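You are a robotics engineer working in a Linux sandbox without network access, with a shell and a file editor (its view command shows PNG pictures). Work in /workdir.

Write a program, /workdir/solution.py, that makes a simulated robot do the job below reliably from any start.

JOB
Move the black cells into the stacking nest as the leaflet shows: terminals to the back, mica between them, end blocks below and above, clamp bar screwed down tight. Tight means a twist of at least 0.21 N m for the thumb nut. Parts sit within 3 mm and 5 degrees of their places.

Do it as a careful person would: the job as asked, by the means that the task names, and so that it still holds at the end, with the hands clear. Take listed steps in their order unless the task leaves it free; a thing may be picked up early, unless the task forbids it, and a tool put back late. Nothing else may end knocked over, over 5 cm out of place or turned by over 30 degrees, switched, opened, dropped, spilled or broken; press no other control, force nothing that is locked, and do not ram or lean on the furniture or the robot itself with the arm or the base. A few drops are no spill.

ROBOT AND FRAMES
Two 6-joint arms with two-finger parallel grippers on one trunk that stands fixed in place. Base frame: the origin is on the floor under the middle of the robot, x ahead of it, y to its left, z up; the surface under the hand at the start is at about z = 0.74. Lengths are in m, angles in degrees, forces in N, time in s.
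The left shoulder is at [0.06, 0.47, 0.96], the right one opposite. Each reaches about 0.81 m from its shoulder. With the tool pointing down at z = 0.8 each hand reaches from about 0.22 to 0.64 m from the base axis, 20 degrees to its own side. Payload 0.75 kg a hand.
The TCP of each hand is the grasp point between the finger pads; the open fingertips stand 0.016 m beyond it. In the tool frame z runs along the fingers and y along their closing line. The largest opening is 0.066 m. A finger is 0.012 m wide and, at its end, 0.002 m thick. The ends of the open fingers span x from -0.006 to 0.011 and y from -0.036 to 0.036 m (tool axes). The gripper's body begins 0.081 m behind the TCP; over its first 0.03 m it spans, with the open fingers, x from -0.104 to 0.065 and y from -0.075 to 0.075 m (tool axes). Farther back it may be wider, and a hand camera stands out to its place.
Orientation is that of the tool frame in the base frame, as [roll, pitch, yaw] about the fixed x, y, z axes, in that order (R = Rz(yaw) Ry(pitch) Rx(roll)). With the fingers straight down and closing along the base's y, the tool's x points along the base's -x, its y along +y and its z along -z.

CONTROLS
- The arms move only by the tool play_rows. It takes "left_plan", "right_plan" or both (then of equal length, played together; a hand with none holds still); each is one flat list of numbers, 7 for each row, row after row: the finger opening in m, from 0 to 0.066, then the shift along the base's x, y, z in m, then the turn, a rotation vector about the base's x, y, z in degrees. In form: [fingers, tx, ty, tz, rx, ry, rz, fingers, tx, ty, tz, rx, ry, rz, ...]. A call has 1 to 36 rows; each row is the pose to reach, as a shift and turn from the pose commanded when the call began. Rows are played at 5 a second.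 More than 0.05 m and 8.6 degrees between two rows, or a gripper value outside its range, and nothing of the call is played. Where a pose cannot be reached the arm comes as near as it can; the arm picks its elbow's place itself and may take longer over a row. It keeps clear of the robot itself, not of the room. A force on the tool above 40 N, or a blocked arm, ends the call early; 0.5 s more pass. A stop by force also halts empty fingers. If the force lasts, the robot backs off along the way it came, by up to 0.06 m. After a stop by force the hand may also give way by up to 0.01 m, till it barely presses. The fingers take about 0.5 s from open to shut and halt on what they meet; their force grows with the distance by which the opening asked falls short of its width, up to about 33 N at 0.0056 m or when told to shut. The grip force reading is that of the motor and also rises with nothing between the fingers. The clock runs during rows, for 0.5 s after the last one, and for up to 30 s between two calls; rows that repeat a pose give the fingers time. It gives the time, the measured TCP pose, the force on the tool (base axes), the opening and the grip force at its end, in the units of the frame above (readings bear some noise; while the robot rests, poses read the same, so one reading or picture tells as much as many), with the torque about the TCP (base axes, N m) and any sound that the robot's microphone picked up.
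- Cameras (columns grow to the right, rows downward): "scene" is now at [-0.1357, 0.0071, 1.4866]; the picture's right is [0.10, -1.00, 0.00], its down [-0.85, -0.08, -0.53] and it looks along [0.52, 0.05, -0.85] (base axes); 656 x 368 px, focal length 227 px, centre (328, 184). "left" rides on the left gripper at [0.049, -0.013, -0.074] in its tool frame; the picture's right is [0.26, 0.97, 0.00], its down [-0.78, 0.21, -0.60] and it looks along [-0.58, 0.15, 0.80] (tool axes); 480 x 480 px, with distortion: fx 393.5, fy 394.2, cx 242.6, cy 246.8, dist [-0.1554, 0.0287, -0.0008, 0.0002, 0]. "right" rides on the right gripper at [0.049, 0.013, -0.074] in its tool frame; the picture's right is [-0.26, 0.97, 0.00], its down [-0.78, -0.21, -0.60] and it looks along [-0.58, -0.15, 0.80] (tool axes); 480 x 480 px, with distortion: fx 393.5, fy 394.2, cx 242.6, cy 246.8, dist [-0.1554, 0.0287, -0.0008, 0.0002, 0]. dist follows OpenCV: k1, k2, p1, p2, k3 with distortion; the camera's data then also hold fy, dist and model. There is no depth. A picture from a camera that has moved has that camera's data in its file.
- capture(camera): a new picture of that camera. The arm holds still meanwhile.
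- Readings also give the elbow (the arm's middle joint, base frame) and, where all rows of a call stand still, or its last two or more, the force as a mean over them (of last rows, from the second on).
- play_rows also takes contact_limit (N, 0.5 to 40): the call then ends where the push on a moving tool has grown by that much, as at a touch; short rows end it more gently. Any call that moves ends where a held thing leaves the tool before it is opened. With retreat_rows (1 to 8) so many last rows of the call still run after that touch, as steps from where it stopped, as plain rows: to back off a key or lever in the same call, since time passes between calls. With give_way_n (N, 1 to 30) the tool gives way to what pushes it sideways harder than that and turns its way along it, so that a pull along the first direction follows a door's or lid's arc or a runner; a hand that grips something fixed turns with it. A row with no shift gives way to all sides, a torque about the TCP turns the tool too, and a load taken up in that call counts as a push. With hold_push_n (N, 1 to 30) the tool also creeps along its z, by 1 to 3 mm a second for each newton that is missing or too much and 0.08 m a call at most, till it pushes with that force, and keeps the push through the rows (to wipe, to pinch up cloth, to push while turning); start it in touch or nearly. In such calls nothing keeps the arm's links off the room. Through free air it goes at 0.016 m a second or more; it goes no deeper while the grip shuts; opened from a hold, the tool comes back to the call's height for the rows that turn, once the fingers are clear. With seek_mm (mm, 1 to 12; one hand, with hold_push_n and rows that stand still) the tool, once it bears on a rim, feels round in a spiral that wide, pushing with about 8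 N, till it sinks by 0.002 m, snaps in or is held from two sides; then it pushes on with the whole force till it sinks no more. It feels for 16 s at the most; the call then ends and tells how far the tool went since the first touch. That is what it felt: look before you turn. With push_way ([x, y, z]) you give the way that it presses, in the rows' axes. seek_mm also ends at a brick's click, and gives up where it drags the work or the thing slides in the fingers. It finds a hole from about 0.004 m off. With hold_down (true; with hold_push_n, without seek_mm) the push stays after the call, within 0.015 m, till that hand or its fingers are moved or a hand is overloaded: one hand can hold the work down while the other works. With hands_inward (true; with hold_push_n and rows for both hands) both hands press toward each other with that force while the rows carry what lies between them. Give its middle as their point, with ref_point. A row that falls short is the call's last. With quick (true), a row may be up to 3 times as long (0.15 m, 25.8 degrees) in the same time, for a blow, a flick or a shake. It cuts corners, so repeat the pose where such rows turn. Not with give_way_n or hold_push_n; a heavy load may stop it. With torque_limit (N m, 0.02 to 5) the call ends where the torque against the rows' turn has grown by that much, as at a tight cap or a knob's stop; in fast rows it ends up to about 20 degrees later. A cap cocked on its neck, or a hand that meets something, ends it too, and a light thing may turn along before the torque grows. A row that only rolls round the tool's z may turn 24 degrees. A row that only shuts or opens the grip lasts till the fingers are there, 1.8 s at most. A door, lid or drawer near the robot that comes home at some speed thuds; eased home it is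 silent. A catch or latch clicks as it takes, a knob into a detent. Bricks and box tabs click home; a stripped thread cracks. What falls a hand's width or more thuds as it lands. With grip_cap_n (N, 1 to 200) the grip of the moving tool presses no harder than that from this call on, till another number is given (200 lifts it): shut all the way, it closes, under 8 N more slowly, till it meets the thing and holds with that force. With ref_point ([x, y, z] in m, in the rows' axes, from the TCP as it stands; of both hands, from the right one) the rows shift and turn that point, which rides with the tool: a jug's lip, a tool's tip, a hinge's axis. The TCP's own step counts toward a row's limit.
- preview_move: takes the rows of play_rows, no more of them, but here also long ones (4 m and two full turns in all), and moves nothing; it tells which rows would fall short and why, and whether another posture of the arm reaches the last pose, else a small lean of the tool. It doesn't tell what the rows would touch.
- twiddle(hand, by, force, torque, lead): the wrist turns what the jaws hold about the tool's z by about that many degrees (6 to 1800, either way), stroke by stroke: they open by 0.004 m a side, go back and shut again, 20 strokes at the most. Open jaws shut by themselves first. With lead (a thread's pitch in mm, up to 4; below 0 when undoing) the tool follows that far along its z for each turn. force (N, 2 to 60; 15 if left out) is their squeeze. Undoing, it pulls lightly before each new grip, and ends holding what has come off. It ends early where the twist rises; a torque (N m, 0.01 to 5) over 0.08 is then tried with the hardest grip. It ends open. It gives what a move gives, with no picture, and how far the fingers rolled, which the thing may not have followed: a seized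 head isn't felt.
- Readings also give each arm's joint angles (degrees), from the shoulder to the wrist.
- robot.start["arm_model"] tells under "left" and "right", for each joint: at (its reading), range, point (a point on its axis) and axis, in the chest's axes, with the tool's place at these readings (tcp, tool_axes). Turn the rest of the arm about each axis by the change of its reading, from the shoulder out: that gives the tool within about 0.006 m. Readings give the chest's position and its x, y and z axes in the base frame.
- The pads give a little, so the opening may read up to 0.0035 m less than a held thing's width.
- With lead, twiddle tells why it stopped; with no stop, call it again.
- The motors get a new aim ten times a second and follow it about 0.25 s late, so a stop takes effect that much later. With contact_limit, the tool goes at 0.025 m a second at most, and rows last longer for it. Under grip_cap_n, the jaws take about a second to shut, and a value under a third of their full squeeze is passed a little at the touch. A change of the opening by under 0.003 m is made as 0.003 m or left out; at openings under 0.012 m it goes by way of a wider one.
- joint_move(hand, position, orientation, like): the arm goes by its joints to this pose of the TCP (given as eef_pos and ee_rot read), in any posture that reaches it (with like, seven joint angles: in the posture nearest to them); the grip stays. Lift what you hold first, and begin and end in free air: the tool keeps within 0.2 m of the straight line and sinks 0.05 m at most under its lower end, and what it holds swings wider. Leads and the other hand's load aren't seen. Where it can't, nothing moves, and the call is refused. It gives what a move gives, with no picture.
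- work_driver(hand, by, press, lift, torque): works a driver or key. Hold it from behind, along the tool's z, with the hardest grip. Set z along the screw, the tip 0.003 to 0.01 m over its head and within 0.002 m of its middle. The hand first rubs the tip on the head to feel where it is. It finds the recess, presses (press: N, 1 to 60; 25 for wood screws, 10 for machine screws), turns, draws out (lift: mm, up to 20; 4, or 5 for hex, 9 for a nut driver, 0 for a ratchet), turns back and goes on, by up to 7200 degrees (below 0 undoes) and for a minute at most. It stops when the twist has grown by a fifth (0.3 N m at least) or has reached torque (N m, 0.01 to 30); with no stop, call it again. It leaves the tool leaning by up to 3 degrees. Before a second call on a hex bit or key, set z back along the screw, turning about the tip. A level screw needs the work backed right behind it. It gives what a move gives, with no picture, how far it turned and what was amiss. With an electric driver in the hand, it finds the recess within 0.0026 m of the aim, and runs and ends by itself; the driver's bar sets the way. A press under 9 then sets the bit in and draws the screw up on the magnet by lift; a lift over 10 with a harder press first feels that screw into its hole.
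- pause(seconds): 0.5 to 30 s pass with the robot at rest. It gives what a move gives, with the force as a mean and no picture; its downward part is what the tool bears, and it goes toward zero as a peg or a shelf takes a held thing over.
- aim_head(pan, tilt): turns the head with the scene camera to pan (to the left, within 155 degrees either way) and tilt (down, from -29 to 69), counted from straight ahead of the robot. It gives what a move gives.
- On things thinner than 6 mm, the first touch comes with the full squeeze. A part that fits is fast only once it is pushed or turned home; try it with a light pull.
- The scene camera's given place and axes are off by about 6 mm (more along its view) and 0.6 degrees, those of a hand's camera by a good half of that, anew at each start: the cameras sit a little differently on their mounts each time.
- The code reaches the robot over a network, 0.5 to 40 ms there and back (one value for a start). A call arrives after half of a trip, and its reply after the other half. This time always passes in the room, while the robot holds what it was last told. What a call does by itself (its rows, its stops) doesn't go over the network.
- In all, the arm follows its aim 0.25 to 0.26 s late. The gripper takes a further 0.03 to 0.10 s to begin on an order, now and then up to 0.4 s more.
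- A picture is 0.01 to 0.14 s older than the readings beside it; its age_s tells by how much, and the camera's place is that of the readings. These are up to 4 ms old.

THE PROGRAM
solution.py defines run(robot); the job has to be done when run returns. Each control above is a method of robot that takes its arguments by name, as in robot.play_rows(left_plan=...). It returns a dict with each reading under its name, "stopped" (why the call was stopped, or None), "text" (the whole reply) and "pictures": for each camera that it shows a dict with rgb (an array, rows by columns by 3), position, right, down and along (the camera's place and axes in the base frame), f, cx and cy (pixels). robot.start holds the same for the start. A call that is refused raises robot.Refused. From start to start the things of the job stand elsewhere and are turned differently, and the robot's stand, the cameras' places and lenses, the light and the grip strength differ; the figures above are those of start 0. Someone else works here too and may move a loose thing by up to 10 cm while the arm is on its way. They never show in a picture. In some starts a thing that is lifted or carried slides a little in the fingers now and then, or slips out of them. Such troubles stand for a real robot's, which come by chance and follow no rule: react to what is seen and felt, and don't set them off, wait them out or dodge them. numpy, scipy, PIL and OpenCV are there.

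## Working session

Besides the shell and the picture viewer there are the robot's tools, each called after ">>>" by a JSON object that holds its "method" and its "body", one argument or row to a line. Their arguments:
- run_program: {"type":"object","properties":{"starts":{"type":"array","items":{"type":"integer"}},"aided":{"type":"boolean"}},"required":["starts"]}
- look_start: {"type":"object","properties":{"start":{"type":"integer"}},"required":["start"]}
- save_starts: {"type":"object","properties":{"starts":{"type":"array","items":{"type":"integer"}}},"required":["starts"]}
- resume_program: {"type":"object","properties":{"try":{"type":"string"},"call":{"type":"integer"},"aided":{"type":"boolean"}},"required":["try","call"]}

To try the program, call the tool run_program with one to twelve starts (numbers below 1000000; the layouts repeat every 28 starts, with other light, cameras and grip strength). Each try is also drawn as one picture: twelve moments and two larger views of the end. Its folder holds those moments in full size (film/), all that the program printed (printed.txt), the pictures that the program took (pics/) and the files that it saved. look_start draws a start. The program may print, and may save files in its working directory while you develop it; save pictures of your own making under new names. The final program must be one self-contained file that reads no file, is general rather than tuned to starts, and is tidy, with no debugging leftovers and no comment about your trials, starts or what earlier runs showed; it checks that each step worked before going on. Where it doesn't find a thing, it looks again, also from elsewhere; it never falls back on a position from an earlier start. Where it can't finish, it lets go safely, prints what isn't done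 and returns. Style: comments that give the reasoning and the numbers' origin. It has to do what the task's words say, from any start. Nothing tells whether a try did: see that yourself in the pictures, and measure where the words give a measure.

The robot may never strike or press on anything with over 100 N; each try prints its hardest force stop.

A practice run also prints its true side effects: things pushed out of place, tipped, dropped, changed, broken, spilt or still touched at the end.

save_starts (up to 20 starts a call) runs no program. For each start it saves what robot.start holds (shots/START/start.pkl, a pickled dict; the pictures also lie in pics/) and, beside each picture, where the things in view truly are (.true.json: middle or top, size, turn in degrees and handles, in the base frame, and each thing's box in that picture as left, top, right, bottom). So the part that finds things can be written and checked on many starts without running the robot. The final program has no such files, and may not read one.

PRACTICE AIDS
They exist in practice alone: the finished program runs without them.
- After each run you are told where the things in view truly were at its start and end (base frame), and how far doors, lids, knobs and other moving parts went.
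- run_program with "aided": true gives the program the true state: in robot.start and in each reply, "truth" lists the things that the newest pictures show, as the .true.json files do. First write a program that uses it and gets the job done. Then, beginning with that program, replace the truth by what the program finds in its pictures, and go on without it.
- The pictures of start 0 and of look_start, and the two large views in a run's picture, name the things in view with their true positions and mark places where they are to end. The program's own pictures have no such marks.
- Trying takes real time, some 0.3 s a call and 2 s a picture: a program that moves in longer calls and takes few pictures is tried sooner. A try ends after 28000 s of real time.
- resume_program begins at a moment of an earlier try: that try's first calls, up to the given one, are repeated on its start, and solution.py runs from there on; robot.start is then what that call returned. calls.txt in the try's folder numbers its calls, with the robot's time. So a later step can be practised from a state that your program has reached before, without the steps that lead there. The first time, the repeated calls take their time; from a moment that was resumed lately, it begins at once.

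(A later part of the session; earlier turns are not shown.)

```bash
cd /workdir && cat src/i_screw.py src/j_job.py debug.py stop6.py st1.py lg.py
```

```text
# ---------------------------------------------------------------------------
# Screwing a nut down: stroke by stroke, the hand turning about the stud.
# ---------------------------------------------------------------------------
NUT_SET, NUT_HOME = 174.5 * MM, 166 * MM                # height of a nut's middle on the stud's end, and on the bar
PITCH = 1.25 * MM                       # M8
TIGHT = 0.21                            # N m
STROKE_STEP = 6                         # degrees between the poses of a stroke
NUT_JAWS = 44 * MM


def stroke_for(bench, nut):
    """The arm and its grips along the longest clockwise stroke, of half a turn at most, that it can make with ease."""
    best = (-np.inf, None, None)
    for arm, lean in itertools.product(bench.arms, range(-45, 46, 3)):
        grips = make_grips("nut", [0], [lean], [0], skews=range(540, 0, -STROKE_STEP))[0]
        tools = pose(nut.T[:3, 3]) @ grips
        cost = np.maximum(*(strain(bench, arm, raised(tools, h), bench.obstacles(nut), NUT_JAWS) for h in (0, 15 * MM)))
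        for count in range(7, 32, 4):
            worst = np.lib.stride_tricks.sliding_window_view(cost, count).max(1)
            merit, first = np.log(count) - worst.min() - 0.01 * abs(lean), worst.argmin()
            if merit > best[0]:
                best = (merit, arm, grips[first:first + count])
    if best[1] is None:
        raise Trouble("a nut on its stud is out of reach")
    return best[1:]


def screw_down(bench, nut):
    """Turn a nut that sits on its stud down on the bar, and tighten it."""
    arm, grips = stroke_for(bench, nut)
    stroke = STROKE_STEP * (len(grips) - 1)

    def tools(some, height=0.0):
        return raised(pose(nut.T[:3, 3]) @ grips[some], height)

    def look():
        nut.sd = spread([1, 1, 2], 1)
        bench.look(arm, nut)
        say('nut', rel(bench, nut.T), nut.share)  # DEV
        if nut.share < 0.45:
            nut.placed = False
            raise Trouble("a nut isn't on its stud")

    bench.use(arm)
    for height in (25 * MM, 15 * MM):
        come_over(bench, arm, tools(0, height), NUT_JAWS)
        look()
    seated = False
    for n in range(int(1.5 * (NUT_SET - NUT_HOME) / PITCH * 360 / stroke) + 4):
        check(arm.settle(tools(0), spread([1.2, 1.2, 2.2], 2), pace=0.5), "reaching for a nut")
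        arm.fingers(0.0, 3)
        # The hand bears down by a millimetre, so that the thread takes.
        path = arm.angles(tools(slice(1, None), min(arm.tool[2, 3] - tools(0)[2, 3], 2 * MM) - MM))
        if seated:
            # The pads slip round the nut at about 0.45 N m, so turning on can't strip the thread.
            twists = []
            for q in path[:5]:
                check(arm.follow(q[None], pace=0.3, free=False), "tightening a nut")
                twists.append(arm.reply[arm.name + "_torque"][2])
            say('twists', twists)  # DEV
            nut.tight = sorted(twists)[-2] > TIGHT + 0.08       # the reading is good to about 0.08 N m
            stopped = None
        else:
            stopped = arm.follow(path, free=False, torque_limit=0.35)
            say('stroke', n, force(arm), u(between(tools(-1), arm.tool)))  # DEV
        arm.fingers(NUT_JAWS, 2)
        if nut.tight:
            break
        reached = np.linalg.norm(arm.angles(tools(slice(None))) - arm.q, axis=1).argmin()
        nut.T = raised(nut.T, -PITCH * STROKE_STEP * reached / 360)
        check(arm.follow(arm.angles(tools(slice(reached, None, -1), MM))), "going back round a nut")
        if stopped or n % 4 == 0:
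            look()
        seated = stopped and nut.T[2, 3] < BENCH_Z + (NUT_HOME + NUT_SET) / 2     # higher up it would be cocked
    check(bench.rise(arm, 20 * MM), "leaving a nut")
    look()
    if not nut.tight:
        raise Trouble("a nut doesn't get tight")


# ---------------------------------------------------------------------------
# The job, in the leaflet's order.
# ---------------------------------------------------------------------------
def seats(bench):
    """Each part's kind and the pose in which it is let go."""
    kinds = STACK + ["bar"]
    tops = NEST_FLOOR + np.cumsum([SIZE[kind][2] for kind in kinds])
    return ([(kind, bench.T @ shift(z=top - SIZE[kind][2] / 2)) for kind, top in zip(kinds, tops)]
            + [("nut", bench.T @ shift(0, y, NUT_SET)) for y in (STUD_Y, -STUD_Y)])


def next_seat(bench, kind):
    return [seat for other, seat in seats(bench) if other == kind][sum(p.placed and p.kind == kind for p in bench.parts)]


def sits(part, kind, seat):
    """Whether the part is in this seat. Guides and studs hold it much closer than a picture tells."""
    steps = [between(seat @ turn("z", yaw), part.T) / spread([4, 4, 4.5], [6, 6, 10]) for yaw in TURNS[kind]]
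    return part.kind == kind and abs(np.array(steps)).max(1).min() < 1


def in_the_nest(bench, part):
    return (abs(apply(inv(bench.T), part.T[:3, 3])[:2]) < (55 * MM, 115 * MM)).all()


def bring(bench, parts, to_seat=True):
    """Bring one of these like parts to its seat, laying it down on the way where that is needed; or only lay it down."""
    kind = parts[0].kind
    seat = next_seat(bench, kind)
    for _ in range(4):
        plan = Plan(bench, kind, seat)
        arm = take(bench, plan, parts)
        part = arm.held
        if to_seat:
            set_in(bench, plan, arm)
        if not arm.held:
            if (part.share < 0.45 or not sits(part, kind, seat)) and not look_closely(bench, part):
                raise Trouble(f"the {kind} doesn't show in its seat")
            part.placed = sits(part, kind, seat)
        else:
            lay_down(bench, plan, arm)
        if part.placed or not to_seat:
            return
        parts = [part]
    raise Trouble(f"the {kind} didn't get to its seat")


def next_step(bench):
    """Do what comes next, by what is known of the bench. Returns False when nothing is left to do."""
    places = seats(bench)
    placed = [part for part in bench.parts if part.placed]
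    slack = [part for part in placed if part.kind == "nut" and not part.tight]
    if slack:
        screw_down(bench, slack[0])
        return True
    if len(placed) == len(places):
        return False
    kind, seat = places[len(placed)]
    for part in bench.loose():
        if in_the_nest(bench, part):    # it has slipped, or was let go and hangs
            part.placed = look_closely(bench, part) and sits(part, kind, seat)
            if not part.placed:
                bring(bench, [part], part.kind == kind)
            return True
    # A nut behind the nest is only within reach over the empty nest, so it is brought to the front first.
    behind = [nut for nut in bench.loose("nut") if apply(inv(bench.T), nut.T[:3, 3])[0] > 0]
    if behind and not placed:
        bring(bench, behind, to_seat=False)
    else:
        bring(bench, bench.loose(kind))
    return True


def get_clear(bench):
    """After a trouble: rise, and lay down what is still held."""
    for arm in bench.arms:
        if arm.parked:
            continue
        part = arm.held
        if not holds(arm):
            if part:
                arm.held, part.T = None, bench.resting(part, part.taken_at @ part.T)
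            arm.fingers(max(arm.opening + 10 * MM, 40 * MM), 3)
        if bench.rise(arm, 40 * MM):    # the shoulder alone lifts the hand off whatever it rests on
            arm.follow([arm.q - (0, 3, 0, 0, 0, 0)], pace=0.5, free=False)
        if arm.held:
            look_at_held(bench, arm, unsure=True)
            lay_down(bench, Plan(bench, part.kind, next_seat(bench, part.kind)), arm)


def run(robot):
    robot = Counting(robot)  # DEV
    bench, troubles, shaken = Bench(robot), 0, False
    if RESUME: bench = restore(robot, RESUME)  # DEV
    while troubles < 25:
        try:
            if bench.T is None:
                find_bench(bench)
            elif shaken:
                get_clear(bench)
            find_parts(bench, anew=shaken)
            shaken = False
            checkpoint(bench, str(sum(part.placed for part in bench.parts)))  # DEV
            if STOP(bench): break  # DEV
            if not next_step(bench):
                break
        except (Trouble, robot.Refused) as trouble:
            print("Trouble:", trouble)
            troubles, shaken = troubles + 1, True
    dump()  # DEV
    try:
        if shaken and bench.T is not None:
            get_clear(bench)
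        for arm in bench.arms:
            bench.park(arm)
    except (Trouble, robot.Refused) as trouble:
        print("Trouble:", trouble)
    left = [kind for kind, count in WANTED.items() if sum(part.kind == kind and part.placed for part in bench.parts) < count]
    if left or sum(part.tight for part in bench.parts) < 2:
        print("Not done: the nuts aren't both tight." + "".join(f" A {kind} isn't in place." for kind in left))
    else:
        print("Done: the stack is built and clamped.")


# ---- development aids (not part of the final program) ----
import pickle, time, os
np.set_printoptions(linewidth=200, suppress=True, precision=1)
LOG, SHOTS, RESUME, VERBOSE = [], [], None, False
def STOP(B): return max(a.reply['t'] for a in B.arms) > 2600
KIND = {'black cell': 'cell', 'mica strip': 'mica', 'end block': 'block', 'clamp bar': 'bar', 'thumb nut': 'nut'}
def truthpose(t):
    T = pose(t['centre']) @ turn('z', t['yaw'] + 90)
    if t['name'] == 'black cell': T = T @ shift(x=-0.002)
    if t['name'] == 'mica strip': T[2, 3] += 0.0005
    return T
def overlay(v, sc=1.0, gamma=0.7):
    im = (255 * (np.clip(v.picture.rgb[:, :, ::-1], 0, 255) / 255) ** gamma).astype(np.uint8)
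    im = cv2.resize(im, None, fx=sc, fy=sc, interpolation=cv2.INTER_CUBIC)
    m = v.outlines(step=5.0)
    if len(m['uv']):
        tg, sure = v.find_edges(m, 3); ok = (np.linalg.norm(tg - m['uv'], axis=1) < 1.5) & (sure > 0.15)
        for p, o in zip((m['uv'] + .5) * sc - .5, ok): cv2.circle(im, (int(p[0] * 16), int(p[1] * 16)), 14, (255, 0, 0) if o else (255, 0, 255), -1, cv2.LINE_AA, 4)
    return np.ascontiguousarray(im[::-1, ::-1]) if v.picture.size[0] == v.picture.size[1] else im
def u(step): return step / spread(1, 1)
def rel(B, T): return u(between(np.eye(4), inv(B.T) @ T))[:3].tolist().__class__(np.r_[(inv(B.T) @ T)[:3, 3] * 1000, Rotation.from_matrix((inv(B.T) @ T)[:3, :3]).as_euler('xyz', degrees=True)].round(1).tolist())
def describe(T, tool):
    G = inv(T) @ tool; a = Rotation.from_matrix(G[:3, :3] @ np.array([[0, 1, 0], [1, 0, 0], [0, 0, -1.]])).as_euler('xyz', degrees=True); tip = apply(G, TIP) * 1000
    return f'lean{-a[0]:.1f} tilt{a[1]:.1f} yaw{a[2]:.1f} x{tip[0]:.1f} al{tip[1]:.1f} d{tip[2]:.1f}'
def force(arm): return f"F{arm.reply[arm.name + '_contact_force']} T{arm.reply[arm.name + '_torque']} {arm.reply['stopped'] or ''}"
def say(*a): print('   ', *a, flush=True)
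def debug_view(bench, arm, view, f):
    n = len(SHOTS); SHOTS.append(dict(arm=arm and arm.name, tool=view.tool, expected=view.expected, mount=view.mount, doubt=view.doubt, calls=getattr(bench.robot, 'calls', 0),
                                      things=[(t.T, t.expected, t.sd, t.rides, t.seen, t.matched) for t in view.things]))
    fx = view.things[-1]
    print(f"  look{n} c{getattr(bench.robot, 'calls', 0)} {arm.name if arm else 'scene'} fix {fx.matched}/{fx.seen} d={u(between(view.expected, view.tool))}", *([f"| {f.matched}/{f.seen} d={u(between(f.expected, f.T))}"] if f else []))
    if os.getcwd() == '/workdir': return
    im = overlay(view); cv2.putText(im, str(n), (5, 25), 0, 0.8, (0, 0, 255), 2)
    cv2.imwrite(f'v{n:03d}.jpg', im, [cv2.IMWRITE_JPEG_QUALITY, 85])
def dump():
    pickle.dump((LOG, SHOTS, BEFORE), open('log.pkl', 'wb'))
class Counting:
    def __init__(s, robot): s.robot, s.calls, s.start, s.Refused = robot, 0, robot.start, robot.Refused; s.truth = []
    def __getattr__(s, name):
        if name.startswith('__'): raise AttributeError(name)
        def call(**kw):
            s.calls += 1; r = getattr(s.robot, name)(**kw); s.last = r
            if name == 'capture' and 'truth' in r:
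                TT = r['truth']; TT = TT['things'] if isinstance(TT, dict) else TT
                s.truth = [t for t in s.truth if t['centre'] not in [o['centre'] for o in TT]] + TT
            if 'sound' in r or 'heard' in r: print('  SOUND', r.get('sound'), r.get('heard'))
            return r
        return call
def state(B):
    strip = lambda o: {k: v for k, v in vars(o).items() if k not in ('robot', 'reply', 'held')}
    return pickle.dumps(dict(T=B.T, back=(B.backdrop.T, B.backdrop.half), calls=B.robot.calls, arms=[strip(a) for a in B.arms], held=[B.parts.index(a.held) if a.held else None for a in B.arms], parts=[vars(p) for p in B.parts]))
BEFORE = []
def debug_before(B, arm, focus, unsure, calibrate): BEFORE.append((len(SHOTS), state(B), B.arms.index(arm), focus and B.parts.index(focus), unsure, calibrate))
def checkpoint(B, tag):
    c = B.robot.calls
    open(f'ck{c}.pkl', 'wb').write(state(B)); dump()
    print(f'CHECKPOINT {tag} call {c} t={B.arms[0].reply.get("t")},{B.arms[1].reply.get("t")} cpu={time.process_time():.0f}', flush=True)
def restore(robot, path):
    d = pickle.loads(open(path, 'rb').read() if isinstance(path, str) else path); B = Bench.__new__(Bench); B.robot = robot; B.T = d['T']; B.backdrop = Boxes(*d['back']); robot.calls = d['calls']; robot.last = robot.start
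    B.parts, B.arms = [], []
    for v in d['parts']: p = Part.__new__(Part); vars(p).update(v); B.parts.append(p)
    for v, h in zip(d['arms'], d['held']):
        a = Arm.__new__(Arm); vars(a).update(v); a.robot = robot; a.held = None if h is None else B.parts[h]; B.arms.append(a)
        if a.name + '_eef_pos' in robot.start: a.note(robot.start)
    return B
def setup(robot):
    B = Bench(robot); TT = robot.start['truth']; TT = TT['things'] if isinstance(TT, dict) else TT
    c = np.array([t['centre'] for t in TT if t['name'] == 'black cell']).mean(0)
    B.T = shift(round(c[0] + 0.007, 2), round(c[1] - 0.2935, 2), 0.74)
    B.parts = [Part(KIND[t['name']], truthpose(t), ROUGHLY) for t in TT]
    for p, t in zip(B.parts, TT):
        if t['tilt'] > 1: p.T = B.resting(p, p.T)
    return B

def STOP(B): return sum(p.placed for p in B.parts) >= 6 or max(a.reply['t'] for a in B.arms) > 900
import sys,re,glob
for f in sorted(sum([glob.glob(f'/workdir/runs/{a}*/printed.txt') for a in sys.argv[1:]],[])):
    print('==',f.split('/')[-2]); cur=None; out=[]
    for i,l in enumerate(open(f)):
        l=l.strip()
        if l.startswith('take '): w=l.split(); kind,arm=w[1],w[2]
        if l.startswith('opening'): cur=dict(i=i+1,kind=kind,arm=arm,held=None,seat=None,ev=''); out.append(cur)
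        if cur is None: continue
        if l.startswith('held') and cur['held'] is None: cur['held']=' '.join(l.split()[1:7])
        if l.startswith('to seat') and cur['seat'] is None:
            v=re.findall(r'-?\d+\.?\d*|inf',l); cur['seat']=f'c{v[0]} z{v[3]} t{v[5]}'
        if l.startswith('caught'): cur['ev']+='c'
        if 'passed its limit' in l: cur['ev']+='F'
        if l.startswith('release'): cur['ev']+=' OK'
        if l.startswith('lay '): cur['ev']+=' lay'
        if l.startswith('Trouble'): cur['ev']+=' T:'+l[9:40]; cur=None
    for c in out: print(c['i'],c['kind'],c['arm'][0],c['held'],'|',c['seat'],'|',c['ev'])
import pickle,sys,numpy as np
np.set_printoptions(linewidth=220,suppress=True,precision=1)
L=pickle.load(open(f'runs/{sys.argv[1]}/log.pkl','rb'))[0]
t0,t1=float(sys.argv[2]),float(sys.argv[3])
for e in L:
    if t0<=e['t']<=t1: print(e['t'],e['arm'][0],'start',e['start'],'goal',e['goal'],'q',e['q'],e['force'],(e['stopped'] or '')[:40])
```

```bash
cd /workdir && ls runs/026_start45 | head -30; sed -n 100,180p runs/026_start45/printed.txt | cut -c1-220
```

```text
calls.txt
ck143.pkl
ck214.pkl
ck22.pkl
ck43.pkl
film
film.png
log.pkl
pics
printed.txt
solution.py
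v000.jpg
v001.jpg
v002.jpg
v003.jpg
v004.jpg
v005.jpg
v006.jpg
v007.jpg
v008.jpg
v009.jpg
v010.jpg
v011.jpg
v012.jpg
v013.jpg
v014.jpg
v015.jpg
v016.jpg
v017.jpg
v018.jpg
  look13 c46 right fix 142/178 d=[ 1.8  0.2  0.7  0.1 -0.3  0.1] | 97/97 d=[-0.5  2.6 -0.6 -0.9  0.   0.4]
    take block right lean36.0 tilt0.0 yaw180.0 x-0.0 al48.0 d-1.7 off [ 1.9  3.  31.2  0.6  0.5  0. ]
  look14 c50 right fix 113/138 d=[ 0.1 -0.1  0.  -0.  -0.1  0. ] | 112/113 d=[ 0.3 -0.1 -0.1  0.3 -0.2 -0.1]
    take block right lean36.0 tilt0.0 yaw180.0 x0.0 al48.0 d-1.9 off [ 2.1  0.8 19.9  0.3  0.   0.2]
  look15 c54 right fix 132/160 d=[ 0.1  0.   0.1  0.  -0.  -0. ] | 116/117 d=[ 0.   0.  -0.   0.1  0.1  0.2]
    take block right lean36.0 tilt0.0 yaw180.0 x-0.0 al48.0 d-1.9 off [ 0.5  0.3 20.   0.2  0.2  0.5]
    at grip [ 1.8 -0.3 -0.1 -0.2 -0.3 -0.1] touch True F[-5.0, -2.8, 4.4] T[-0.01, -0.02, -0.02] 
    opening 0.0517 32.3
  look16 c58 right fix 72/77 d=[ 0.1 -0.2 -0.2 -0.  -0.   0.1] | 92/110 d=[-2.6  0.4  1.8  1.   0.2  1. ]
    held lean36.1 tilt-0.2 yaw-178.6 x-0.7 al43.8 d-2.0 at [-153.2, -210.8, 49.2, -0.9, -0.7, 8.1] 0.0517
    to seat [6.9] [0.0, 0.0, 72.4, 12.0, 0.0, 0.0]
  look17 c60 right fix 21/22 d=[-0.7  0.3  0.4  0.1  0.2  0.1] | 29/58 d=[-0.1  0.3 -0.2  0.3  0.5  0.5]
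    held lean36.6 tilt-0.2 yaw-178.1 x-0.9 al43.8 d-1.8 at [-3.5, -0.2, 179.0, 11.0, 0.6, -0.5] 0.0517
  look18 c63 right fix 19/19 d=[ 0. -0. -0. -0. -0. -0.] | 26/48 d=[-0.1 -0.1 -0.1 -0.   0.2 -0. ]
    held lean36.8 tilt-0.2 yaw-178.1 x-0.9 al43.8 d-1.8 at [-0.5, -0.4, 179.0, 11.9, -0.1, 0.0] 0.0517
      lower [ 2.9  0.1  9.9  0.5  0.5 -0.8] F[4.4, 2.3, 11.4] T[-1.6, 0.39, 0.07] 
      lower [ 3.4  0.4 10.4  0.7  0.4 -1.1] F[-1.6, -2.0, 9.4] T[-1.16, 0.23, -0.16] 
      lower [ 3.3  0.5 10.8  0.8  0.4 -1.1] F[6.4, 4.1, 12.1] T[-1.6, 0.46, 0.22] 
      lower [ 3.   0.4 10.3  0.6  0.2 -1. ] F[0.3, 0.2, 11.2] T[-1.47, 0.35, 0.1] 
      lower [ 3.1  0.5 10.6  0.8  0.2 -1. ] F[5.4, 3.0, 12.1] T[-1.65, 0.37, 0.18] 
      lower [ 3.   0.4 11.   0.8 -0.1 -1. ] F[1.3, -0.7, 10.0] T[-1.21, 0.25, 0.04] 
  look19 c70 right fix 0/0 d=[ 0.  0.  0.  0.  0. -0.] | 38/38 d=[ 0.  -0.   0.   0.5 -0.9  0.2]
    held lean53.9 tilt-0.1 yaw-179.4 x-0.5 al43.8 d-2.5 at [2.2, 0.3, 151.7, -4.2, -0.5, 0.2] 0.0517
    entered [-0.4 14. ] [  2.2   0.3  24.2 -16.2  -0.6   0.2]
    caught
    to seat [inf] [0.0, 0.0, 28.0, 0.0, 0.0, 0.0]
    lay block [-140.0, -210.0, 16.0, -0.0, 0.0, -0.0] [7.1]
  look20 c73 right fix 70/70 d=[ 1.1  0.2  0.4  0.  -0.2 -0.1] | 52/61 d=[ 0.4 -0.3 -0.4 -0.2 -0.1  0.1]
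    held lean53.8 tilt0.1 yaw-179.5 x-0.8 al44.3 d-2.5 at [-139.2, -211.8, 45.5, -0.1, -0.2, -0.3] 0.0517
      lower [ 1.4  0.1  0.4  0.   0.  -0.2] F[-2.2, -0.6, 0.0] T[-0.04, -0.05, -0.01] 
    laid [-138.7, -209.9, 16.4, 0.0, 0.0, -0.2] F[-2.2, -0.6, 0.0] T[-0.04, -0.05, -0.01] 
  look21 c77 right fix 154/166 d=[ 0.3 -0.  -0.4 -0.  -0.   0.1] | 93/94 d=[-0.7 -1.7 -0.9  0.   0.1  0.1]
    rests [-139.4, -211.5, 15.1, 0.0, 0.1, -0.0] 0.94
  look22 c80 right fix 295/320 d=[ 0.4 -1.4  0.   0.  -0.2  0.2] | 89/94 d=[-0.1 -4.6 -1.1 -0.4  0.1  0.2]
    take block right lean36.0 tilt0.0 yaw180.0 x-0.0 al48.0 d-4.0 off [ 0.1  3.8 31.5  0.5  0.2  0.1]
  look23 c84 right fix 263/287 d=[-0.  -0.2 -0.1 -0.  -0.  -0. ] | 107/108 d=[-0.   0.3 -0.2  0.2 -0.1 -0.1]
    take block right lean36.0 tilt0.0 yaw180.0 x-0.0 al48.0 d-4.0 off [ 2.2  0.6 18.9  0.5  0.3  0.3]
  look24 c86 right fix 271/296 d=[ 0.1  0.  -0.   0.   0.  -0. ] | 109/110 d=[-0.2 -0.1 -0.   0.1 -0.  -0.1]
    take block right lean36.0 tilt0.0 yaw180.0 x-0.0 al48.0 d-4.0 off [ 1.2  1.  20.   0.   0.2  0.1]
    at grip [-0.1  0.3  1.6  0.   0.3 -0. ] touch False F[-2.8, -1.2, 1.3] T[0.05, 0.06, 0.06] 
    opening 0.0517 32.0
  look25 c90 right fix 201/208 d=[-0.3  0.3 -0.1  0.   0.   0. ] | 112/130 d=[-0.5 -0.5  0.3 -0.1 -0.1 -0.6]
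    held lean36.0 tilt-0.2 yaw179.5 x-0.1 al48.0 d-2.4 at [-139.8, -215.3, 49.0, -0.3, -0.1, 0.5] 0.0517
    to seat [3.8] [0.0, 0.0, 37.5, -0.0, -10.0, -0.0]
  look26 c92 right fix 22/24 d=[-0.8 -0.4 -0.2 -0.2  0.   0.3] | 47/56 d=[-0.2  0.2 -0.2  0.2  0.6  0.3]
    held lean36.6 tilt-0.2 yaw179.8 x-0.2 al48.0 d-2.2 at [-4.2, 1.6, 171.1, -1.2, -9.5, -0.0] 0.0517
  look27 c96 right fix 36/40 d=[ 0.4  0.1  0.3  0.  -0.   0. ] | 30/58 d=[-0.4  0.6 -0.5  0.5  0.9  0.7]
    held lean37.5 tilt-0.2 yaw-179.3 x-0.3 al48.0 d-2.1 at [-1.6, -1.1, 163.6, -1.0, -9.8, -0.9] 0.0517
  look28 c100 right fix 42/42 d=[-0.2 -0.1 -0.4 -0.1  0.   0. ] | 30/47 d=[ 0.2 -0.4  0.2  0.1  0.4  0.1]
    held lean37.8 tilt-0.2 yaw-179.1 x-0.9 al48.0 d-1.5 at [-0.1, 0.7, 170.8, 0.0, -10.1, -0.7] 0.0517
      lower [ 1.5  2.2  5.3  0.9  0.2 -1. ] F[5.7, 5.6, 2.6] T[-0.08, 0.11, -0.16] 
      lower [ 1.6  1.6  4.7  0.6  0.1 -0.9] F[0.2, 1.3, -1.8] T[0.36, -0.13, -0.47] 
      lower [ 1.8  2.   4.   0.6  0.1 -0.9] F[7.9, 7.7, 3.8] T[-0.12, 0.12, -0.28] 
      lower [ 1.8  1.7  3.5  0.6 -0.  -0.8] F[11.9, 13.2, -4.3] T[0.34, -0.18, -0.49] 
      lower [ 1.   1.2  4.9  0.7 -0.9 -0.2] F[8.7, 10.5, -5.5] T[0.5, -0.17, -0.38] 
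      lower [ 1.4  1.4  5.8  0.4 -0.8 -0.1] F[2.2, 3.4, -0.3] T[0.17, -0.06, -0.07] 
  look29 c107 right fix 48/49 d=[ 0.4  0.2  0.7  0.  -0.1  0. ] | 55/96 d=[ 0.5  0.5  1.4 -0.3 -2.6 -0.1]
    held lean35.2 tilt-0.0 yaw-179.4 x-0.1 al47.5 d-2.3 at [0.4, 2.4, 143.1, 3.2, -10.8, -0.1] 0.0517
    entered [ 4.9 14. ] [ 0.4  2.4  4.7  3.1 -0.8  0.5]
      lower [ 2.4  1.8 73.1  1.  -1.1 -0.1] F[5.7, 4.8, 4.1] T[-0.22, 0.0, -0.17] 
      lower [ 2.4  2.  33.9  0.7 -0.7  0.2] F[1.6, 3.3, 4.5] T[-0.15, -0.07, -0.09] 
      lower [ 2.6  2.1  7.5  0.5 -0.8  0.2] F[5.8, 6.5, 3.5] T[-0.2, 0.08, 0.02] 
      lower [ 2.1  2.   4.   0.6 -1.1  0.2] F[7.8, 9.3, 0.4] T[0.31, -0.08, 0.27] 
      lower [ 2.1  2.   3.9  0.5 -1.   0.2] F[7.4, 9.6, 1.6] T[0.2, -0.12, 0.13] 
      lower [ 2.3  1.8  3.6  0.8 -1.   0.1] F[14.4, 15.5, 3.2] T[-0.1, 0.09, 0.42] 
    release [2.4, 2.5, 39.1, 3.4, -10.8, 0.3] F[14.4, 15.5, 3.2] T[-0.1, 0.09, 0.42]  room [2.6] [ 42.1  75.9  31.2  32.2  42.3 -72.9]
  look30 c116 right fix 331/367 d=[-0.3 -0.9 -1.3  0.  -0.  -0.2] | 32/35 d=[ 0.5  0.7 -1.7  0.8 -0.  -0. ]
    rests [0.5, 0.7, 26.3, 0.8, -0.0, -0.1] 0.8
    STOP F[-4.0, -3.4, 2.1] T[-0.06, 0.08, 0.03] stopped in row 8 (right hand): the arm was blocked (hand on something outside); the commanded pose is now the measured one
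Trouble: stopped while leaving a part: stopped in row 8 (right hand): the arm was blocked (hand on something outside); the commanded pose is now the measured one
      candidate cell [-103.  384.] 0 0.71
        fit 99 102 [-100.9, 383.3, 23.5, 0.2, 0.5, -0.9]
      candidate cell [-97. 210.] 0 0.65
        fit 98 101 [-101.8, 208.7, 23.1, 0.3, 0.2, -0.2]
      candidate cell [ 80. 210.] 0 0.55
        fit 77 88 [79.1, 209.0, 23.5, 0.1, 0.1, 0.3]
      candidate cell [-10. 387.] 0 0.5
        fit 89 95 [-10.1, 383.6, 23.6, 0.3, 0.6, 0.1]
      candidate cell [ -1. 213.] 0 0.29
        fit 90 102 [-10.6, 209.3, 22.9, -0.2, 0.0, -179.9]
      candidate cell [ 95. 387.] 0 0.1
```

```bash
cd /workdir && sed -n 180,300p runs/026_start45/printed.txt | grep -v "candidate\|   fit" | cut -c1-200 | head -70; python3 lg.py 026_start45 215 290 | cut -c1-220
```

```text
  look31 c122 scene fix 0/0 d=[-0.1 -0.3 -3.5 -0.  -0.   0. ]
  look32 c124 left fix 74/92 d=[ 0.4  0.6 -1.5  0.1 -0.1 -0.1] | 143/165 d=[ 1.2 -3.4  0.2  0.6  2.3 -0.7]
  look33 c126 left fix 70/81 d=[ 0.5 -0.4 -2.   0.1 -0.1  0.4] | 116/118 d=[ 3.8 -3.8 -0.1 -0.   1.4  1.3]
  look34 c128 left fix 234/274 d=[-0.6 -0.2  1.5  0.   0.1 -0.2] | 129/134 d=[ 5.5 -2.  -0.  -0.   1.3  0.2]
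  look35 c130 left fix 466/566 d=[-0.   0.5 -0.1 -0.   0.1 -0. ] | 15/21 d=[ 4.4 -1.3  0.1 -0.   0.1 -0. ]
  look36 c133 right fix 476/537 d=[-0.7  0.8  0.5 -0.1  0.2 -0. ] | 21/21 d=[ 7.6  0.3  0.1  0.   0.  -0. ]
  look37 c135 right fix 151/202 d=[ 0.3 -0.6  0.8  0.  -0.2  0.1] | 87/89 d=[ 6.5 -1.1 -1.6  0.1  2.8  1.9]
  look38 c137 right fix 101/121 d=[-0.1  0.1  0.8 -0.  -0.1 -0.1] | 103/103 d=[ 6.3  0.6 -0.3  0.2  0.8 -0.9]
  look39 c140 left fix 310/336 d=[-0.7 -0.4  1.5  0.1  0.2  0. ]
  look40 c143 right fix 94/98 d=[ 0.5 -0.2  0.2  0.1  0.1  0.2] | 31/42 d=[ 5.1  0.5  0.2  0.  -0.  -0.2]
CHECKPOINT 0 call 143 t=283.7,288.4 cpu=71
  look41 c145 right fix 256/271 d=[-0.4 -0.  -0.3 -0.  -0.1 -0. ] | 107/115 d=[-0.6  1.6 -1.   0.2  0.2  0.1]
    take block right lean35.0 tilt0.0 yaw0.0 x-0.0 al15.0 d-4.0 off [ 0.8 12.  29.   0.5  2.4  0.4]
  look42 c149 right fix 228/243 d=[-0.  -0.1 -0.  -0.   0.  -0. ] | 110/119 d=[ 0.1  0.5  0.1 -0.1  0.1 -0. ]
    take block right lean35.0 tilt0.0 yaw0.0 x-0.0 al15.0 d-4.0 off [ 0.3  0.2 20.7  0.1  0.4  0.4]
    at grip [ 1.7 -0.1  0.1  0.1 -0.3 -0. ] touch False F[-8.0, -1.6, 1.1] T[0.02, -0.13, -0.06] 
    opening 0.0517 32.1
  look43 c153 right fix 105/114 d=[ 0.1  0.   0.   0.  -0.  -0. ] | 117/136 d=[-0.  -0.3  0.1 -1.6  0.1  0.9]
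    held lean35.3 tilt1.9 yaw-0.2 x0.2 al14.4 d-4.0 at [109.0, -207.8, 43.2, 0.4, -2.1, 177.5] 0.0517
    to seat [inf] [0.0, 0.0, 28.0, 0.0, 0.0, 0.0]
    lay block [-140.0, -210.0, 16.0, -0.0, 0.0, 0.0] [7.1]
  look44 c156 right fix 28/30 d=[-0.2  1.  -0.6 -0.   0.  -0. ] | 67/68 d=[ 0.1  0.   0.1  0.   0.1 -0. ]
    held lean35.4 tilt1.9 yaw-0.2 x0.2 al14.3 d-3.9 at [-141.8, -207.9, 46.2, 0.5, 0.2, -0.5] 0.0517
  look45 c159 right fix 40/42 d=[ 0.4 -2.8 -0.9 -0.2  0.1 -0.1] | 125/137 d=[ 0.1  0.1  0.   0.2  0.1 -0.2]
    held lean35.5 tilt1.6 yaw-0.2 x0.2 al14.2 d-3.8 at [-140.6, -213.6, 25.0, -0.0, 0.6, -0.2] 0.0517
  look46 c161 right fix 44/45 d=[-0.   0.  -0.1  0.1 -0.  -0. ] | 129/138 d=[ 0.   0.1  0.   0.2 -0.  -0.2]
    held lean35.4 tilt1.3 yaw-0.2 x0.1 al14.2 d-3.8 at [-141.0, -210.7, 26.0, 0.2, 0.4, -0.3] 0.0517
      lower [ 1.3  1.  -0.2  0.4 -0.2  0. ] F[-2.3, -3.5, -0.1] T[0.0, 0.05, -0.06] 
215.7 r start [ 42.1  76.   30.8  31.8  42.6 -72.6] goal [ 42.1  76.1  31.   31.5  43.2 -71.8] q [ 42.1  75.9  31.2  32.2  42.3 -72.9] [14.4, 15.5, 3.2] 
218.9 r start [ 42.1  75.8  30.9  32.2  42.6 -72.7] goal [ 42.5  75.8  28.6  30.7  44.4 -70.5] q [ 42.2  74.5  34.6  34.8  38.  -76.4] [5.0, 4.9, -1.5] 
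221.3 r start [ 42.4  74.2  35.1  34.9  37.7 -76.5] goal [ 42.4  64.8  25.3  25.6  54.2 -63. ] q [ 42.5  72.5  37.5  37.5  34.8 -80.2] [-4.0, -3.4, 2.1] stopped in row 8 (right hand): the arm w
225.3 r start [ 42.3  72.6  37.3  37.7  35.1 -80.6] goal [ 42.3  68.7  36.9  34.4  38.4 -76.5] q [ 42.4  69.   36.4  33.8  38.8 -75.8] [1.5, 0.4, -3.2] 
232.4 r start [ 42.4  69.   36.4  33.8  38.8 -75.8] goal [ -5.  -5. 105.   0.  80.   0.] q [ -5.   -5.1 104.5  -0.   80.    0.2] [4.4, -1.2, 0.2] 
245.6 l start [  4.6  -5.1 105.1   0.1  79.9  -0.5] goal [-7.5 43.1 47.2  1.2 91.3  3. ] q [-7.7 43.1 47.4  1.3 91.4  3.3] [-5.6, 1.6, -1.1] 
248.4 l start [-7.6 42.9 47.6  1.3 91.1  3.2] goal [-11.2  14.3  89.1   1.3  83.2   3.2] q [-11.4  14.1  89.3   1.5  83.2   3. ] [4.4, -0.8, 0.2] 
251.3 l start [-11.4  14.   89.4   1.4  83.1   2.9] goal [-34.4  27.9  70.3   1.1  88.7   2.6] q [-34.5  28.2  69.7   1.2  89.2   2.7] [-3.4, 2.7, -1.0] 
253.7 l start [-34.5  28.   70.    1.2  89.    2.8] goal [-44.1  21.2  82.9   1.1  82.6   2.2] q [-44.3  21.3  82.9   1.3  82.4   2. ] [3.9, -4.0, 0.8] 
257.7 l start [-44.3  21.1  83.1   1.2  82.3   2. ] goal [  5.  -5. 105.   0.  80.   0.] q [  4.5  -5.  105.2  -0.   80.   -0.1] [3.4, -0.3, 1.2] 
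262.4 r start [ -5.   -5.1 104.5  -0.   80.    0.2] goal [55.6 38.9 54.9 -0.7 94.7 -1.7] q [55.8 38.6 55.1 -0.8 94.5 -1.8] [-2.8, -4.5, -1.4] 
266.3 r start [55.9 38.6 55.2 -0.9 94.4 -1.7] goal [24.1 44.6 46.7 -0.7 82.  -2.8] q [24.  44.8 46.3 -0.5 82.4 -2.9] [-5.2, -2.1, -1.5] 
269.9 r start [24.  44.8 46.3 -0.5 82.4 -2.9] goal [13.3  8.2 97.7 -1.  82.6 -3.5] q [13.4  8.1 97.5 -0.8 82.1 -3.6] [3.9, 1.0, 0.9] 
272.2 r start [13.4  8.1 97.5 -0.9 82.  -3.6] goal [ -5.  -5. 105.   0.  80.  -0.] q [ -4.8  -5.2 104.9  -0.1  79.8   0. ] [4.3, 0.6, 0.7] 
277.1 l start [  4.5  -5.  105.2  -0.   80.   -0.1] goal [-38.5  46.3  44.1   0.9  71.3   2.1] q [-38.5  46.9  43.2   1.1  71.8   1.9] [-5.8, 4.2, -2.1] 
283.7 l start [-38.5  46.7  43.6   1.   71.5   2. ] goal [  5.  -5. 105.  -0.  80.   0.] q [  4.9  -4.9 104.8  -0.1  80.    0.2] [4.0, -0.3, 0.6] 
288.4 r start [ -4.8  -5.2 104.9  -0.1  79.8   0. ] goal [30.3 45.5 39.4 -0.5 73.6 -2.7] q [30.5 45.2 40.  -0.7 73.5 -2.4] [-5.8, -3.8, -2.0] 
```

View /workdir/runs/026_start45/film.png

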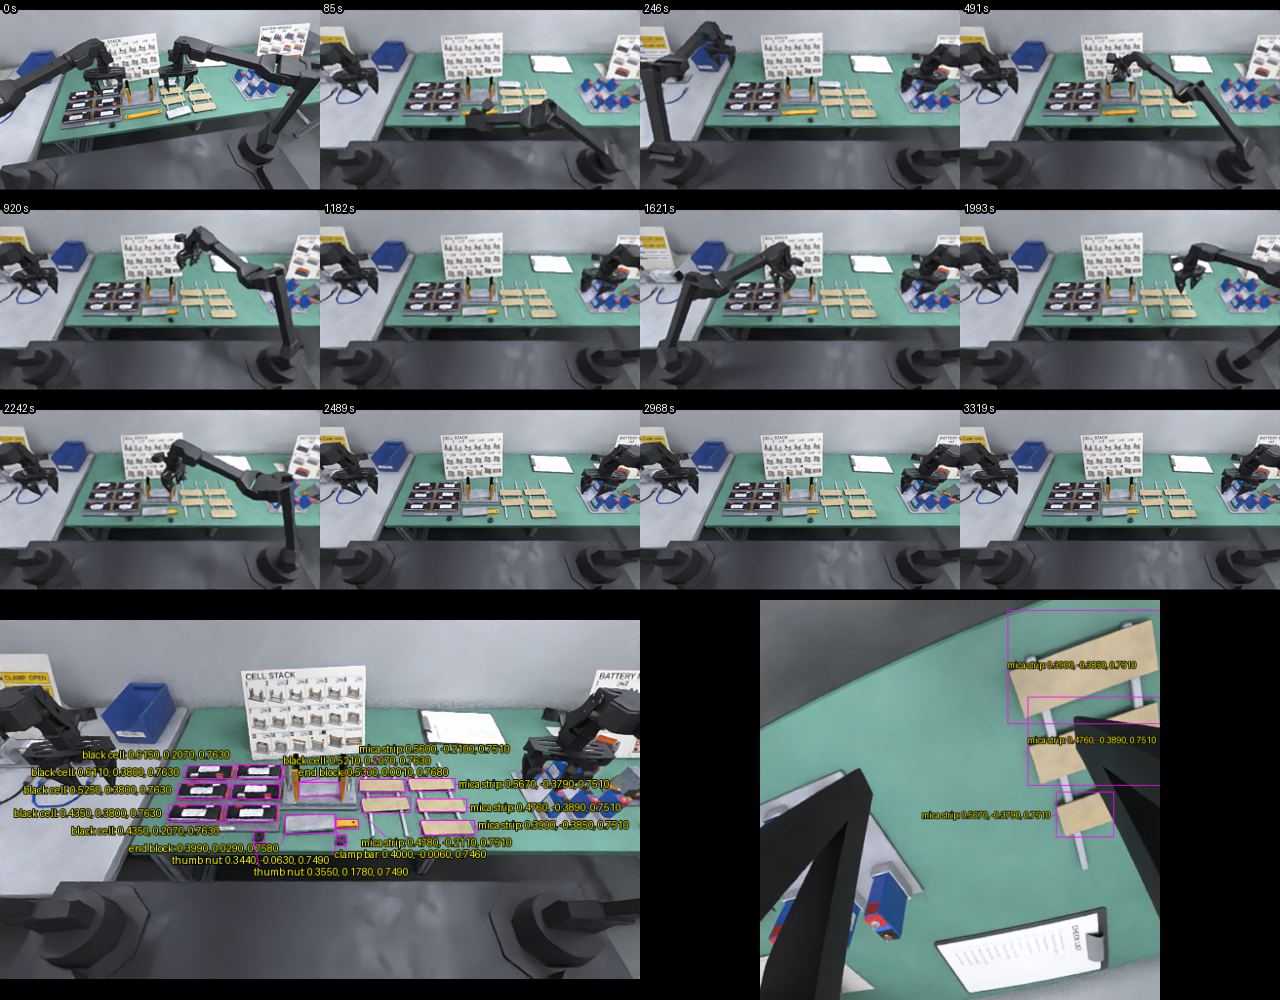

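```bash
cd /workdir && sed -n 308,350p runs/026_start45/printed.txt | grep -v "candidate\|   fit" | cut -c1-170; echo ...; sed -n 452,556p runs/026_start45/printed.txt | grep -v "candidate\|   fit\|take \|  look" | cut -c1-170
```

```text
    at grip [ 1.   0.2  0.2 -0.1 -0.   0.4] touch True F[-4.4, -3.1, 5.2] T[-0.01, -0.04, 0.03] 
    opening 0.0513 32.3
  look50 c175 right fix 200/212 d=[-0.1  0.5  0.2  0.1  0.1 -0. ] | 109/131 d=[-0.8  0.3  0.8  0.2 -0.2  0.5]
    held lean35.9 tilt0.1 yaw-179.5 x-0.1 al47.9 d-1.3 at [-136.9, -203.7, 48.5, -0.0, -0.3, -0.7] 0.0513
    to seat [3.9] [0.0, 0.0, 33.5, -0.0, -10.0, -0.0]
  look51 c177 right fix 38/41 d=[-0.9  0.   0.1 -0.1  0.1  0.1] | 55/89 d=[-0.   0.1 -0.1  0.   0.1  0.1]
    held lean36.0 tilt0.1 yaw-179.4 x-0.1 al47.9 d-1.3 at [-2.8, -0.6, 170.2, -0.9, -9.3, -0.1] 0.0513
  look52 c179 right fix 38/40 d=[ 0.1  0.   0.4 -0.  -0.   0. ] | 40/85 d=[-0.4  0.4 -0.5  0.6  1.4  0.8]
    held lean36.0 tilt0.1 yaw-179.4 x-0.1 al47.9 d-1.3 at [-0.8, 0.2, 167.1, -0.1, -10.1, -0.1] 0.0513
      lower [ 1.1  1.   1.3  0.4 -0.8  0.2] F[4.5, 4.4, 3.2] T[-0.25, 0.11, 0.07] 
  look53 c181 right fix 46/50 d=[ 0.3 -0.2  0.4 -0.1 -0.2  0.1] | 66/67 d=[-3.8 -0.2 -4.1  0.1  7.   0.1]
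    held lean43.0 tilt0.1 yaw-179.3 x-0.4 al47.8 d-1.0 at [-0.3, 1.8, 145.6, -6.5, -11.2, -0.1] 0.0517
    entered [-2. 14.] [-0.3  1.8  7.2 -6.4 -1.2 -1.3]
    caught
    to seat [inf] [0.0, 0.0, 28.0, 0.0, 0.0, 0.0]
    lay block [-140.0, -210.0, 16.0, 0.0, 0.0, -0.0] [7.1]
    STOP F[-5.8, -5.6, -2.7] T[0.16, -0.03, -0.03] stopped in row 5 (right hand): the force on the tool passed its limit at 40 N (the readings are from after the stop); t
Trouble: the right arm was stopped on its way: stopped in row 5 (right hand): the force on the tool passed its limit at 40 N (the readings are from after the stop); the c
  look54 c186 right fix 23/26 d=[-0.4  0.4 -1.   0.1  0.1  0. ] | 77/78 d=[-2.9 -0.9 -1.1 -0.2  3.5  0.1]
    held lean54.5 tilt0.2 yaw179.9 x-0.9 al47.0 d-1.1 at [-22.4, -15.4, 180.3, -21.4, -4.0, 3.5] 0.0517
    lay block [-140.0, -210.0, 16.0, -0.0, 0.0, -0.0] [7.1]
  look55 c188 right fix 75/82 d=[ 1.1  0.2  0.4  0.  -0.1 -0.1] | 46/49 d=[-0.  -0.   0.1 -0.  -0.   0. ]
    held lean54.5 tilt0.2 yaw179.9 x-0.9 al46.8 d-1.1 at [-138.5, -211.9, 44.5, -0.4, -0.5, -0.5] 0.0517
      lower [ 2.  -0.1  0.2 -0.2 -0.2  0.1] F[-1.9, -1.1, 0.9] T[-0.01, 0.0, 0.04] 
    laid [-137.9, -210.1, 16.3, -0.2, -0.2, 0.1] F[-1.9, -1.1, 0.9] T[-0.01, 0.0, 0.04] 
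  look56 c192 right fix 161/167 d=[-0.1 -0.2 -0.4 -0.1 -0.   0. ] | 84/92 d=[-1.3  1.2 -0.8 -0.2  0.  -0.4]
    rests [-139.2, -208.9, 15.2, -0.2, 0.0, -0.3] 0.87
...
    at grip [-1.1 -0.5 -0.7  0.2  0.1  0.2] touch False F[1.6, -0.3, 1.8] T[-0.01, -0.15, -0.04] 
    opening 0.0517 31.7
    held lean35.9 tilt-0.2 yaw179.1 x-0.1 al46.7 d-4.7 at [-143.2, -213.0, 47.8, -0.2, -0.1, 1.5] 0.0517
    to seat [3.9] [0.0, 0.0, 38.9, -0.0, -10.0, -0.0]
    held lean35.9 tilt-0.2 yaw179.1 x-0.0 al46.7 d-4.7 at [-4.3, 1.0, 175.3, -0.3, -9.6, 0.0] 0.0517
    held lean36.6 tilt-1.5 yaw-179.7 x-0.0 al46.9 d-4.4 at [-2.0, 0.6, 165.5, -0.7, -11.3, -1.2] 0.0517
    held lean35.8 tilt-1.6 yaw179.0 x0.1 al47.0 d-4.4 at [-0.9, 0.0, 167.5, 0.2, -10.1, 1.3] 0.0517
    held lean36.1 tilt-1.7 yaw179.3 x-0.0 al46.9 d-4.3 at [-1.6, 0.9, 164.5, -0.1, -9.9, 0.0] 0.0517
      lower [ 0.3  0.9  5.8  0.5 -0.4  0.3] F[1.2, 0.7, 2.8] T[-0.31, 0.05, 0.16] 
      lower [ 0.6  0.5  3.   0.4 -0.5  0.4] F[4.3, 4.5, 3.1] T[-0.29, 0.11, 0.19] 
      lower [ 0.6  0.4  1.9  0.1 -0.5  0.4] F[-2.2, -1.5, -0.5] T[0.06, 0.02, 0.13] 
    held lean42.4 tilt0.4 yaw179.6 x-0.2 al46.6 d-4.6 at [-0.3, 1.8, 146.1, -6.1, -8.5, -0.1] 0.0517
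    entered [-0.9 14. ] [-0.3  1.8  7.7 -6.   1.5 -1. ]
    caught
    to seat [inf] [0.0, 0.0, 28.0, 0.0, 0.0, 0.0]
    lay block [-140.0, -210.0, 18.1, 0.0, 0.0, -0.0] [7.1]
    held lean42.7 tilt0.9 yaw179.6 x-0.6 al45.7 d-4.5 at [-141.1, -211.8, 46.4, -0.6, 0.4, -1.0] 0.0517
      lower [-0.6  0.3  0.   0.   0.   0.2] F[-2.9, -1.0, 0.1] T[0.07, -0.01, 0.03] 
    laid [-140.4, -209.7, 18.1, 0.0, 0.0, 0.2] F[-2.9, -1.0, 0.1] T[0.07, -0.01, 0.03] 
    rests [-141.4, -211.0, 14.8, -0.0, 0.2, 0.7] 0.93
    at grip [-0.8 -0.3  0.9 -0.   0.3  0.1] touch False F[-5.4, -3.6, 5.0] T[0.02, 0.01, 0.02] 
    opening 0.0517 32.4
    held lean35.8 tilt0.0 yaw179.4 x0.0 al47.5 d-3.4 at [-142.3, -212.8, 47.5, -0.1, 0.2, 0.7] 0.0517
    to seat [3.8] [0.0, 0.0, 37.7, -0.0, -10.0, -0.0]
    held lean36.1 tilt0.0 yaw179.6 x-0.1 al47.5 d-3.3 at [-4.1, 0.0, 173.5, -0.3, -9.7, 0.1] 0.0517
    held lean36.8 tilt0.0 yaw-179.7 x0.0 al47.6 d-3.3 at [-2.3, -0.2, 163.1, -0.7, -9.7, -0.7] 0.0517
    held lean37.6 tilt0.0 yaw-179.2 x-0.5 al47.6 d-2.8 at [-1.0, 1.0, 167.1, -0.4, -10.6, -0.7] 0.0517
      lower [ 1.1 -0.1  4.7  0.6  0.3 -0.6] F[3.8, 4.6, 2.6] T[-0.22, 0.13, -0.12] 
      lower [ 1.4 -0.7 -1.3  0.2 -0.4  0. ] F[6.4, 7.7, 2.7] T[-0.22, 0.09, 0.01] 
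    held lean46.4 tilt1.0 yaw-179.9 x-0.5 al46.8 d-3.2 at [-0.7, 1.4, 144.5, -8.7, -9.5, 0.4] 0.0517
    entered [-3. 14.] [-0.7  1.4  6.1 -8.6  0.4 -1.1]
    caught
    to seat [inf] [0.0, 0.0, 28.0, 0.0, 0.0, 0.0]
    lay block [-140.0, -210.0, 17.3, 0.0, 0.0, 0.0] [7.1]
    held lean46.5 tilt1.0 yaw-179.8 x-0.6 al46.3 d-3.1 at [-135.9, -208.0, 49.0, -0.1, -0.5, -0.4] 0.0513
    held lean46.5 tilt1.0 yaw-180.0 x-0.6 al45.9 d-3.1 at [-142.8, -210.1, 27.5, -0.2, 0.2, 0.4] 0.0513
    held lean46.5 tilt0.9 yaw-179.9 x-0.6 al45.8 d-3.1 at [-139.9, -208.6, 29.7, 0.3, -0.4, -0.0] 0.0513
      lower [-0.7  0.3 -0.4  0.1 -0.   0. ] F[-3.0, -1.6, -0.3] T[0.11, 0.03, 0.0] 
    laid [-140.7, -209.7, 16.8, 0.1, -0.0, 0.0] F[-3.0, -1.6, -0.3] T[0.11, 0.03, 0.0] 
    rests [-142.0, -210.4, 14.8, -0.1, 0.0, -0.3] 0.92
    at grip [ 2.2 -0.8  0.3 -0.3 -0.1 -0.5] touch False F[-2.2, -1.5, 2.3] T[0.02, 0.07, 0.09] 
    opening 0.0513 32.1
    held lean35.9 tilt0.5 yaw-179.2 x-0.2 al46.6 d-3.4 at [-141.0, -212.7, 47.8, -0.2, 0.5, -1.2] 0.0513
    to seat [4.2] [0.0, 0.0, 38.0, -0.0, -10.0, -0.0]
    held lean36.8 tilt0.4 yaw-178.8 x-0.8 al46.7 d-2.7 at [-3.6, 0.4, 169.4, -1.4, -9.7, -0.1] 0.0513
    held lean35.6 tilt0.5 yaw-179.3 x-0.1 al46.6 d-3.5 at [-1.6, 0.9, 169.7, 1.3, -10.1, 0.6] 0.0513
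    held lean35.8 tilt0.4 yaw-179.3 x-0.1 al46.6 d-3.5 at [-0.9, 0.4, 170.1, 0.0, -10.0, 0.1] 0.0513
      lower [ 0.7  2.1  6.6  0.6 -1.1  0.4] F[5.3, 6.0, 2.9] T[-0.21, 0.1, 0.1] 
      lower [ 0.7  2.   6.2  0.7 -0.8  0.3] F[0.9, 2.8, 2.7] T[-0.07, -0.04, 0.14] 
      lower [ 1.3  2.2  2.6  1.  -0.7  0.3] F[11.7, 12.8, 3.9] T[-0.19, 0.08, 0.24] 
      lower [ 1.2  2.2  2.3  0.8 -0.8  0.4] F[5.4, 5.4, -0.9] T[0.32, -0.09, 0.23] 
    held lean38.1 tilt0.3 yaw-179.2 x-0.3 al46.2 d-3.3 at [0.6, 2.8, 142.0, -1.4, -11.1, -0.1] 0.0513
    entered [ 8. 14.] [ 0.6  2.8  3.7 -1.4 -1.1 -0.4]
      lower [ 2.  -0.4 58.3  0.  -1.2  1.3] F[3.8, 2.6, 2.1] T[-0.28, 0.27, 0.6] 
      lower [ 2.2  1.8  9.3  1.1  0.1 -0.8] F[-4.9, -6.5, 8.5] T[0.27, 0.24, 0.13] 
      lower [ 2.1  2.1  8.5  0.7  0.1 -1. ] F[-5.6, -6.6, 9.6] T[0.24, 0.25, 0.06] 
      lower [ 2.2  2.1  8.3  0.9  0.2 -0.9] F[-3.6, -4.8, 9.2] T[0.18, 0.28, -0.02] 
      lower [ 2.1  2.2  8.4  1.2 -0.  -0.9] F[4.4, 3.8, 8.4] T[-0.12, 0.33, 0.09] 
      lower [ 2.   2.2  8.6  0.8  0.1 -0.8] F[-4.3, -4.3, 5.9] T[0.19, 0.04, -0.09] 
    release [1.2, 2.9, 47.7, -1.5, -10.0, -1.0] F[-4.3, -4.3, 5.9] T[0.19, 0.04, -0.09]  room [5.4] [ 42.6  76.2  28.9  27.9  44.3 -67.6]
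    rests [0.8, 1.4, 39.2, 0.1, 0.1, 0.4] 0.93
    at grip [-0.9 -0.5  0.2 -0.   0.  -0.3] touch False F[-6.1, 6.7, 2.3] T[0.06, 0.05, -0.05] 
    opening 0.0536 31.8
    held lean21.2 tilt-3.9 yaw5.7 x-0.8 al-42.2 d-6.3 at [0.8, -3.1, 58.5, -13.0, -2.5, 1.0] 0.0528
```

```bash
cd /workdir && cat mont.py; python3 - <<'E'
import cv2,numpy as np
ims=[cv2.imread(f'runs/026_start45/v{n:03d}.jpg') for n in (50,52,53)]
cv2.imwrite('tmp/m.png',np.hstack(ims))
E
```

```text
import sys,cv2,numpy as np,os
def mont(files,out,cols=3,scale=1.0,rot=False):
    ims=[]
    for f in files:
        im=cv2.imread(f) if isinstance(f,str) else f.copy()
        if rot: im=np.ascontiguousarray(im[::-1,::-1])
        if scale!=1: im=cv2.resize(im,None,fx=scale,fy=scale,interpolation=cv2.INTER_CUBIC if scale>1 else cv2.INTER_AREA)
        if isinstance(f,str): cv2.putText(im,os.path.basename(f)[:-4],(5,20),0,0.6,(0,0,255),2)
        ims.append(im)
    H=max(i.shape[0] for i in ims);W=max(i.shape[1] for i in ims)
    ims=[cv2.copyMakeBorder(i,0,H-i.shape[0],0,W-i.shape[1],0) for i in ims]
    while len(ims)%cols: ims.append(np.zeros_like(ims[0]))
    cv2.imwrite(out,np.vstack([np.hstack(ims[i:i+cols]) for i in range(0,len(ims),cols)]))
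if __name__=='__main__':
    out,cols,scale,rot=sys.argv[1],int(sys.argv[2]),float(sys.argv[3]),int(sys.argv[4])
    mont(sys.argv[5:],out,cols,scale,rot)
```

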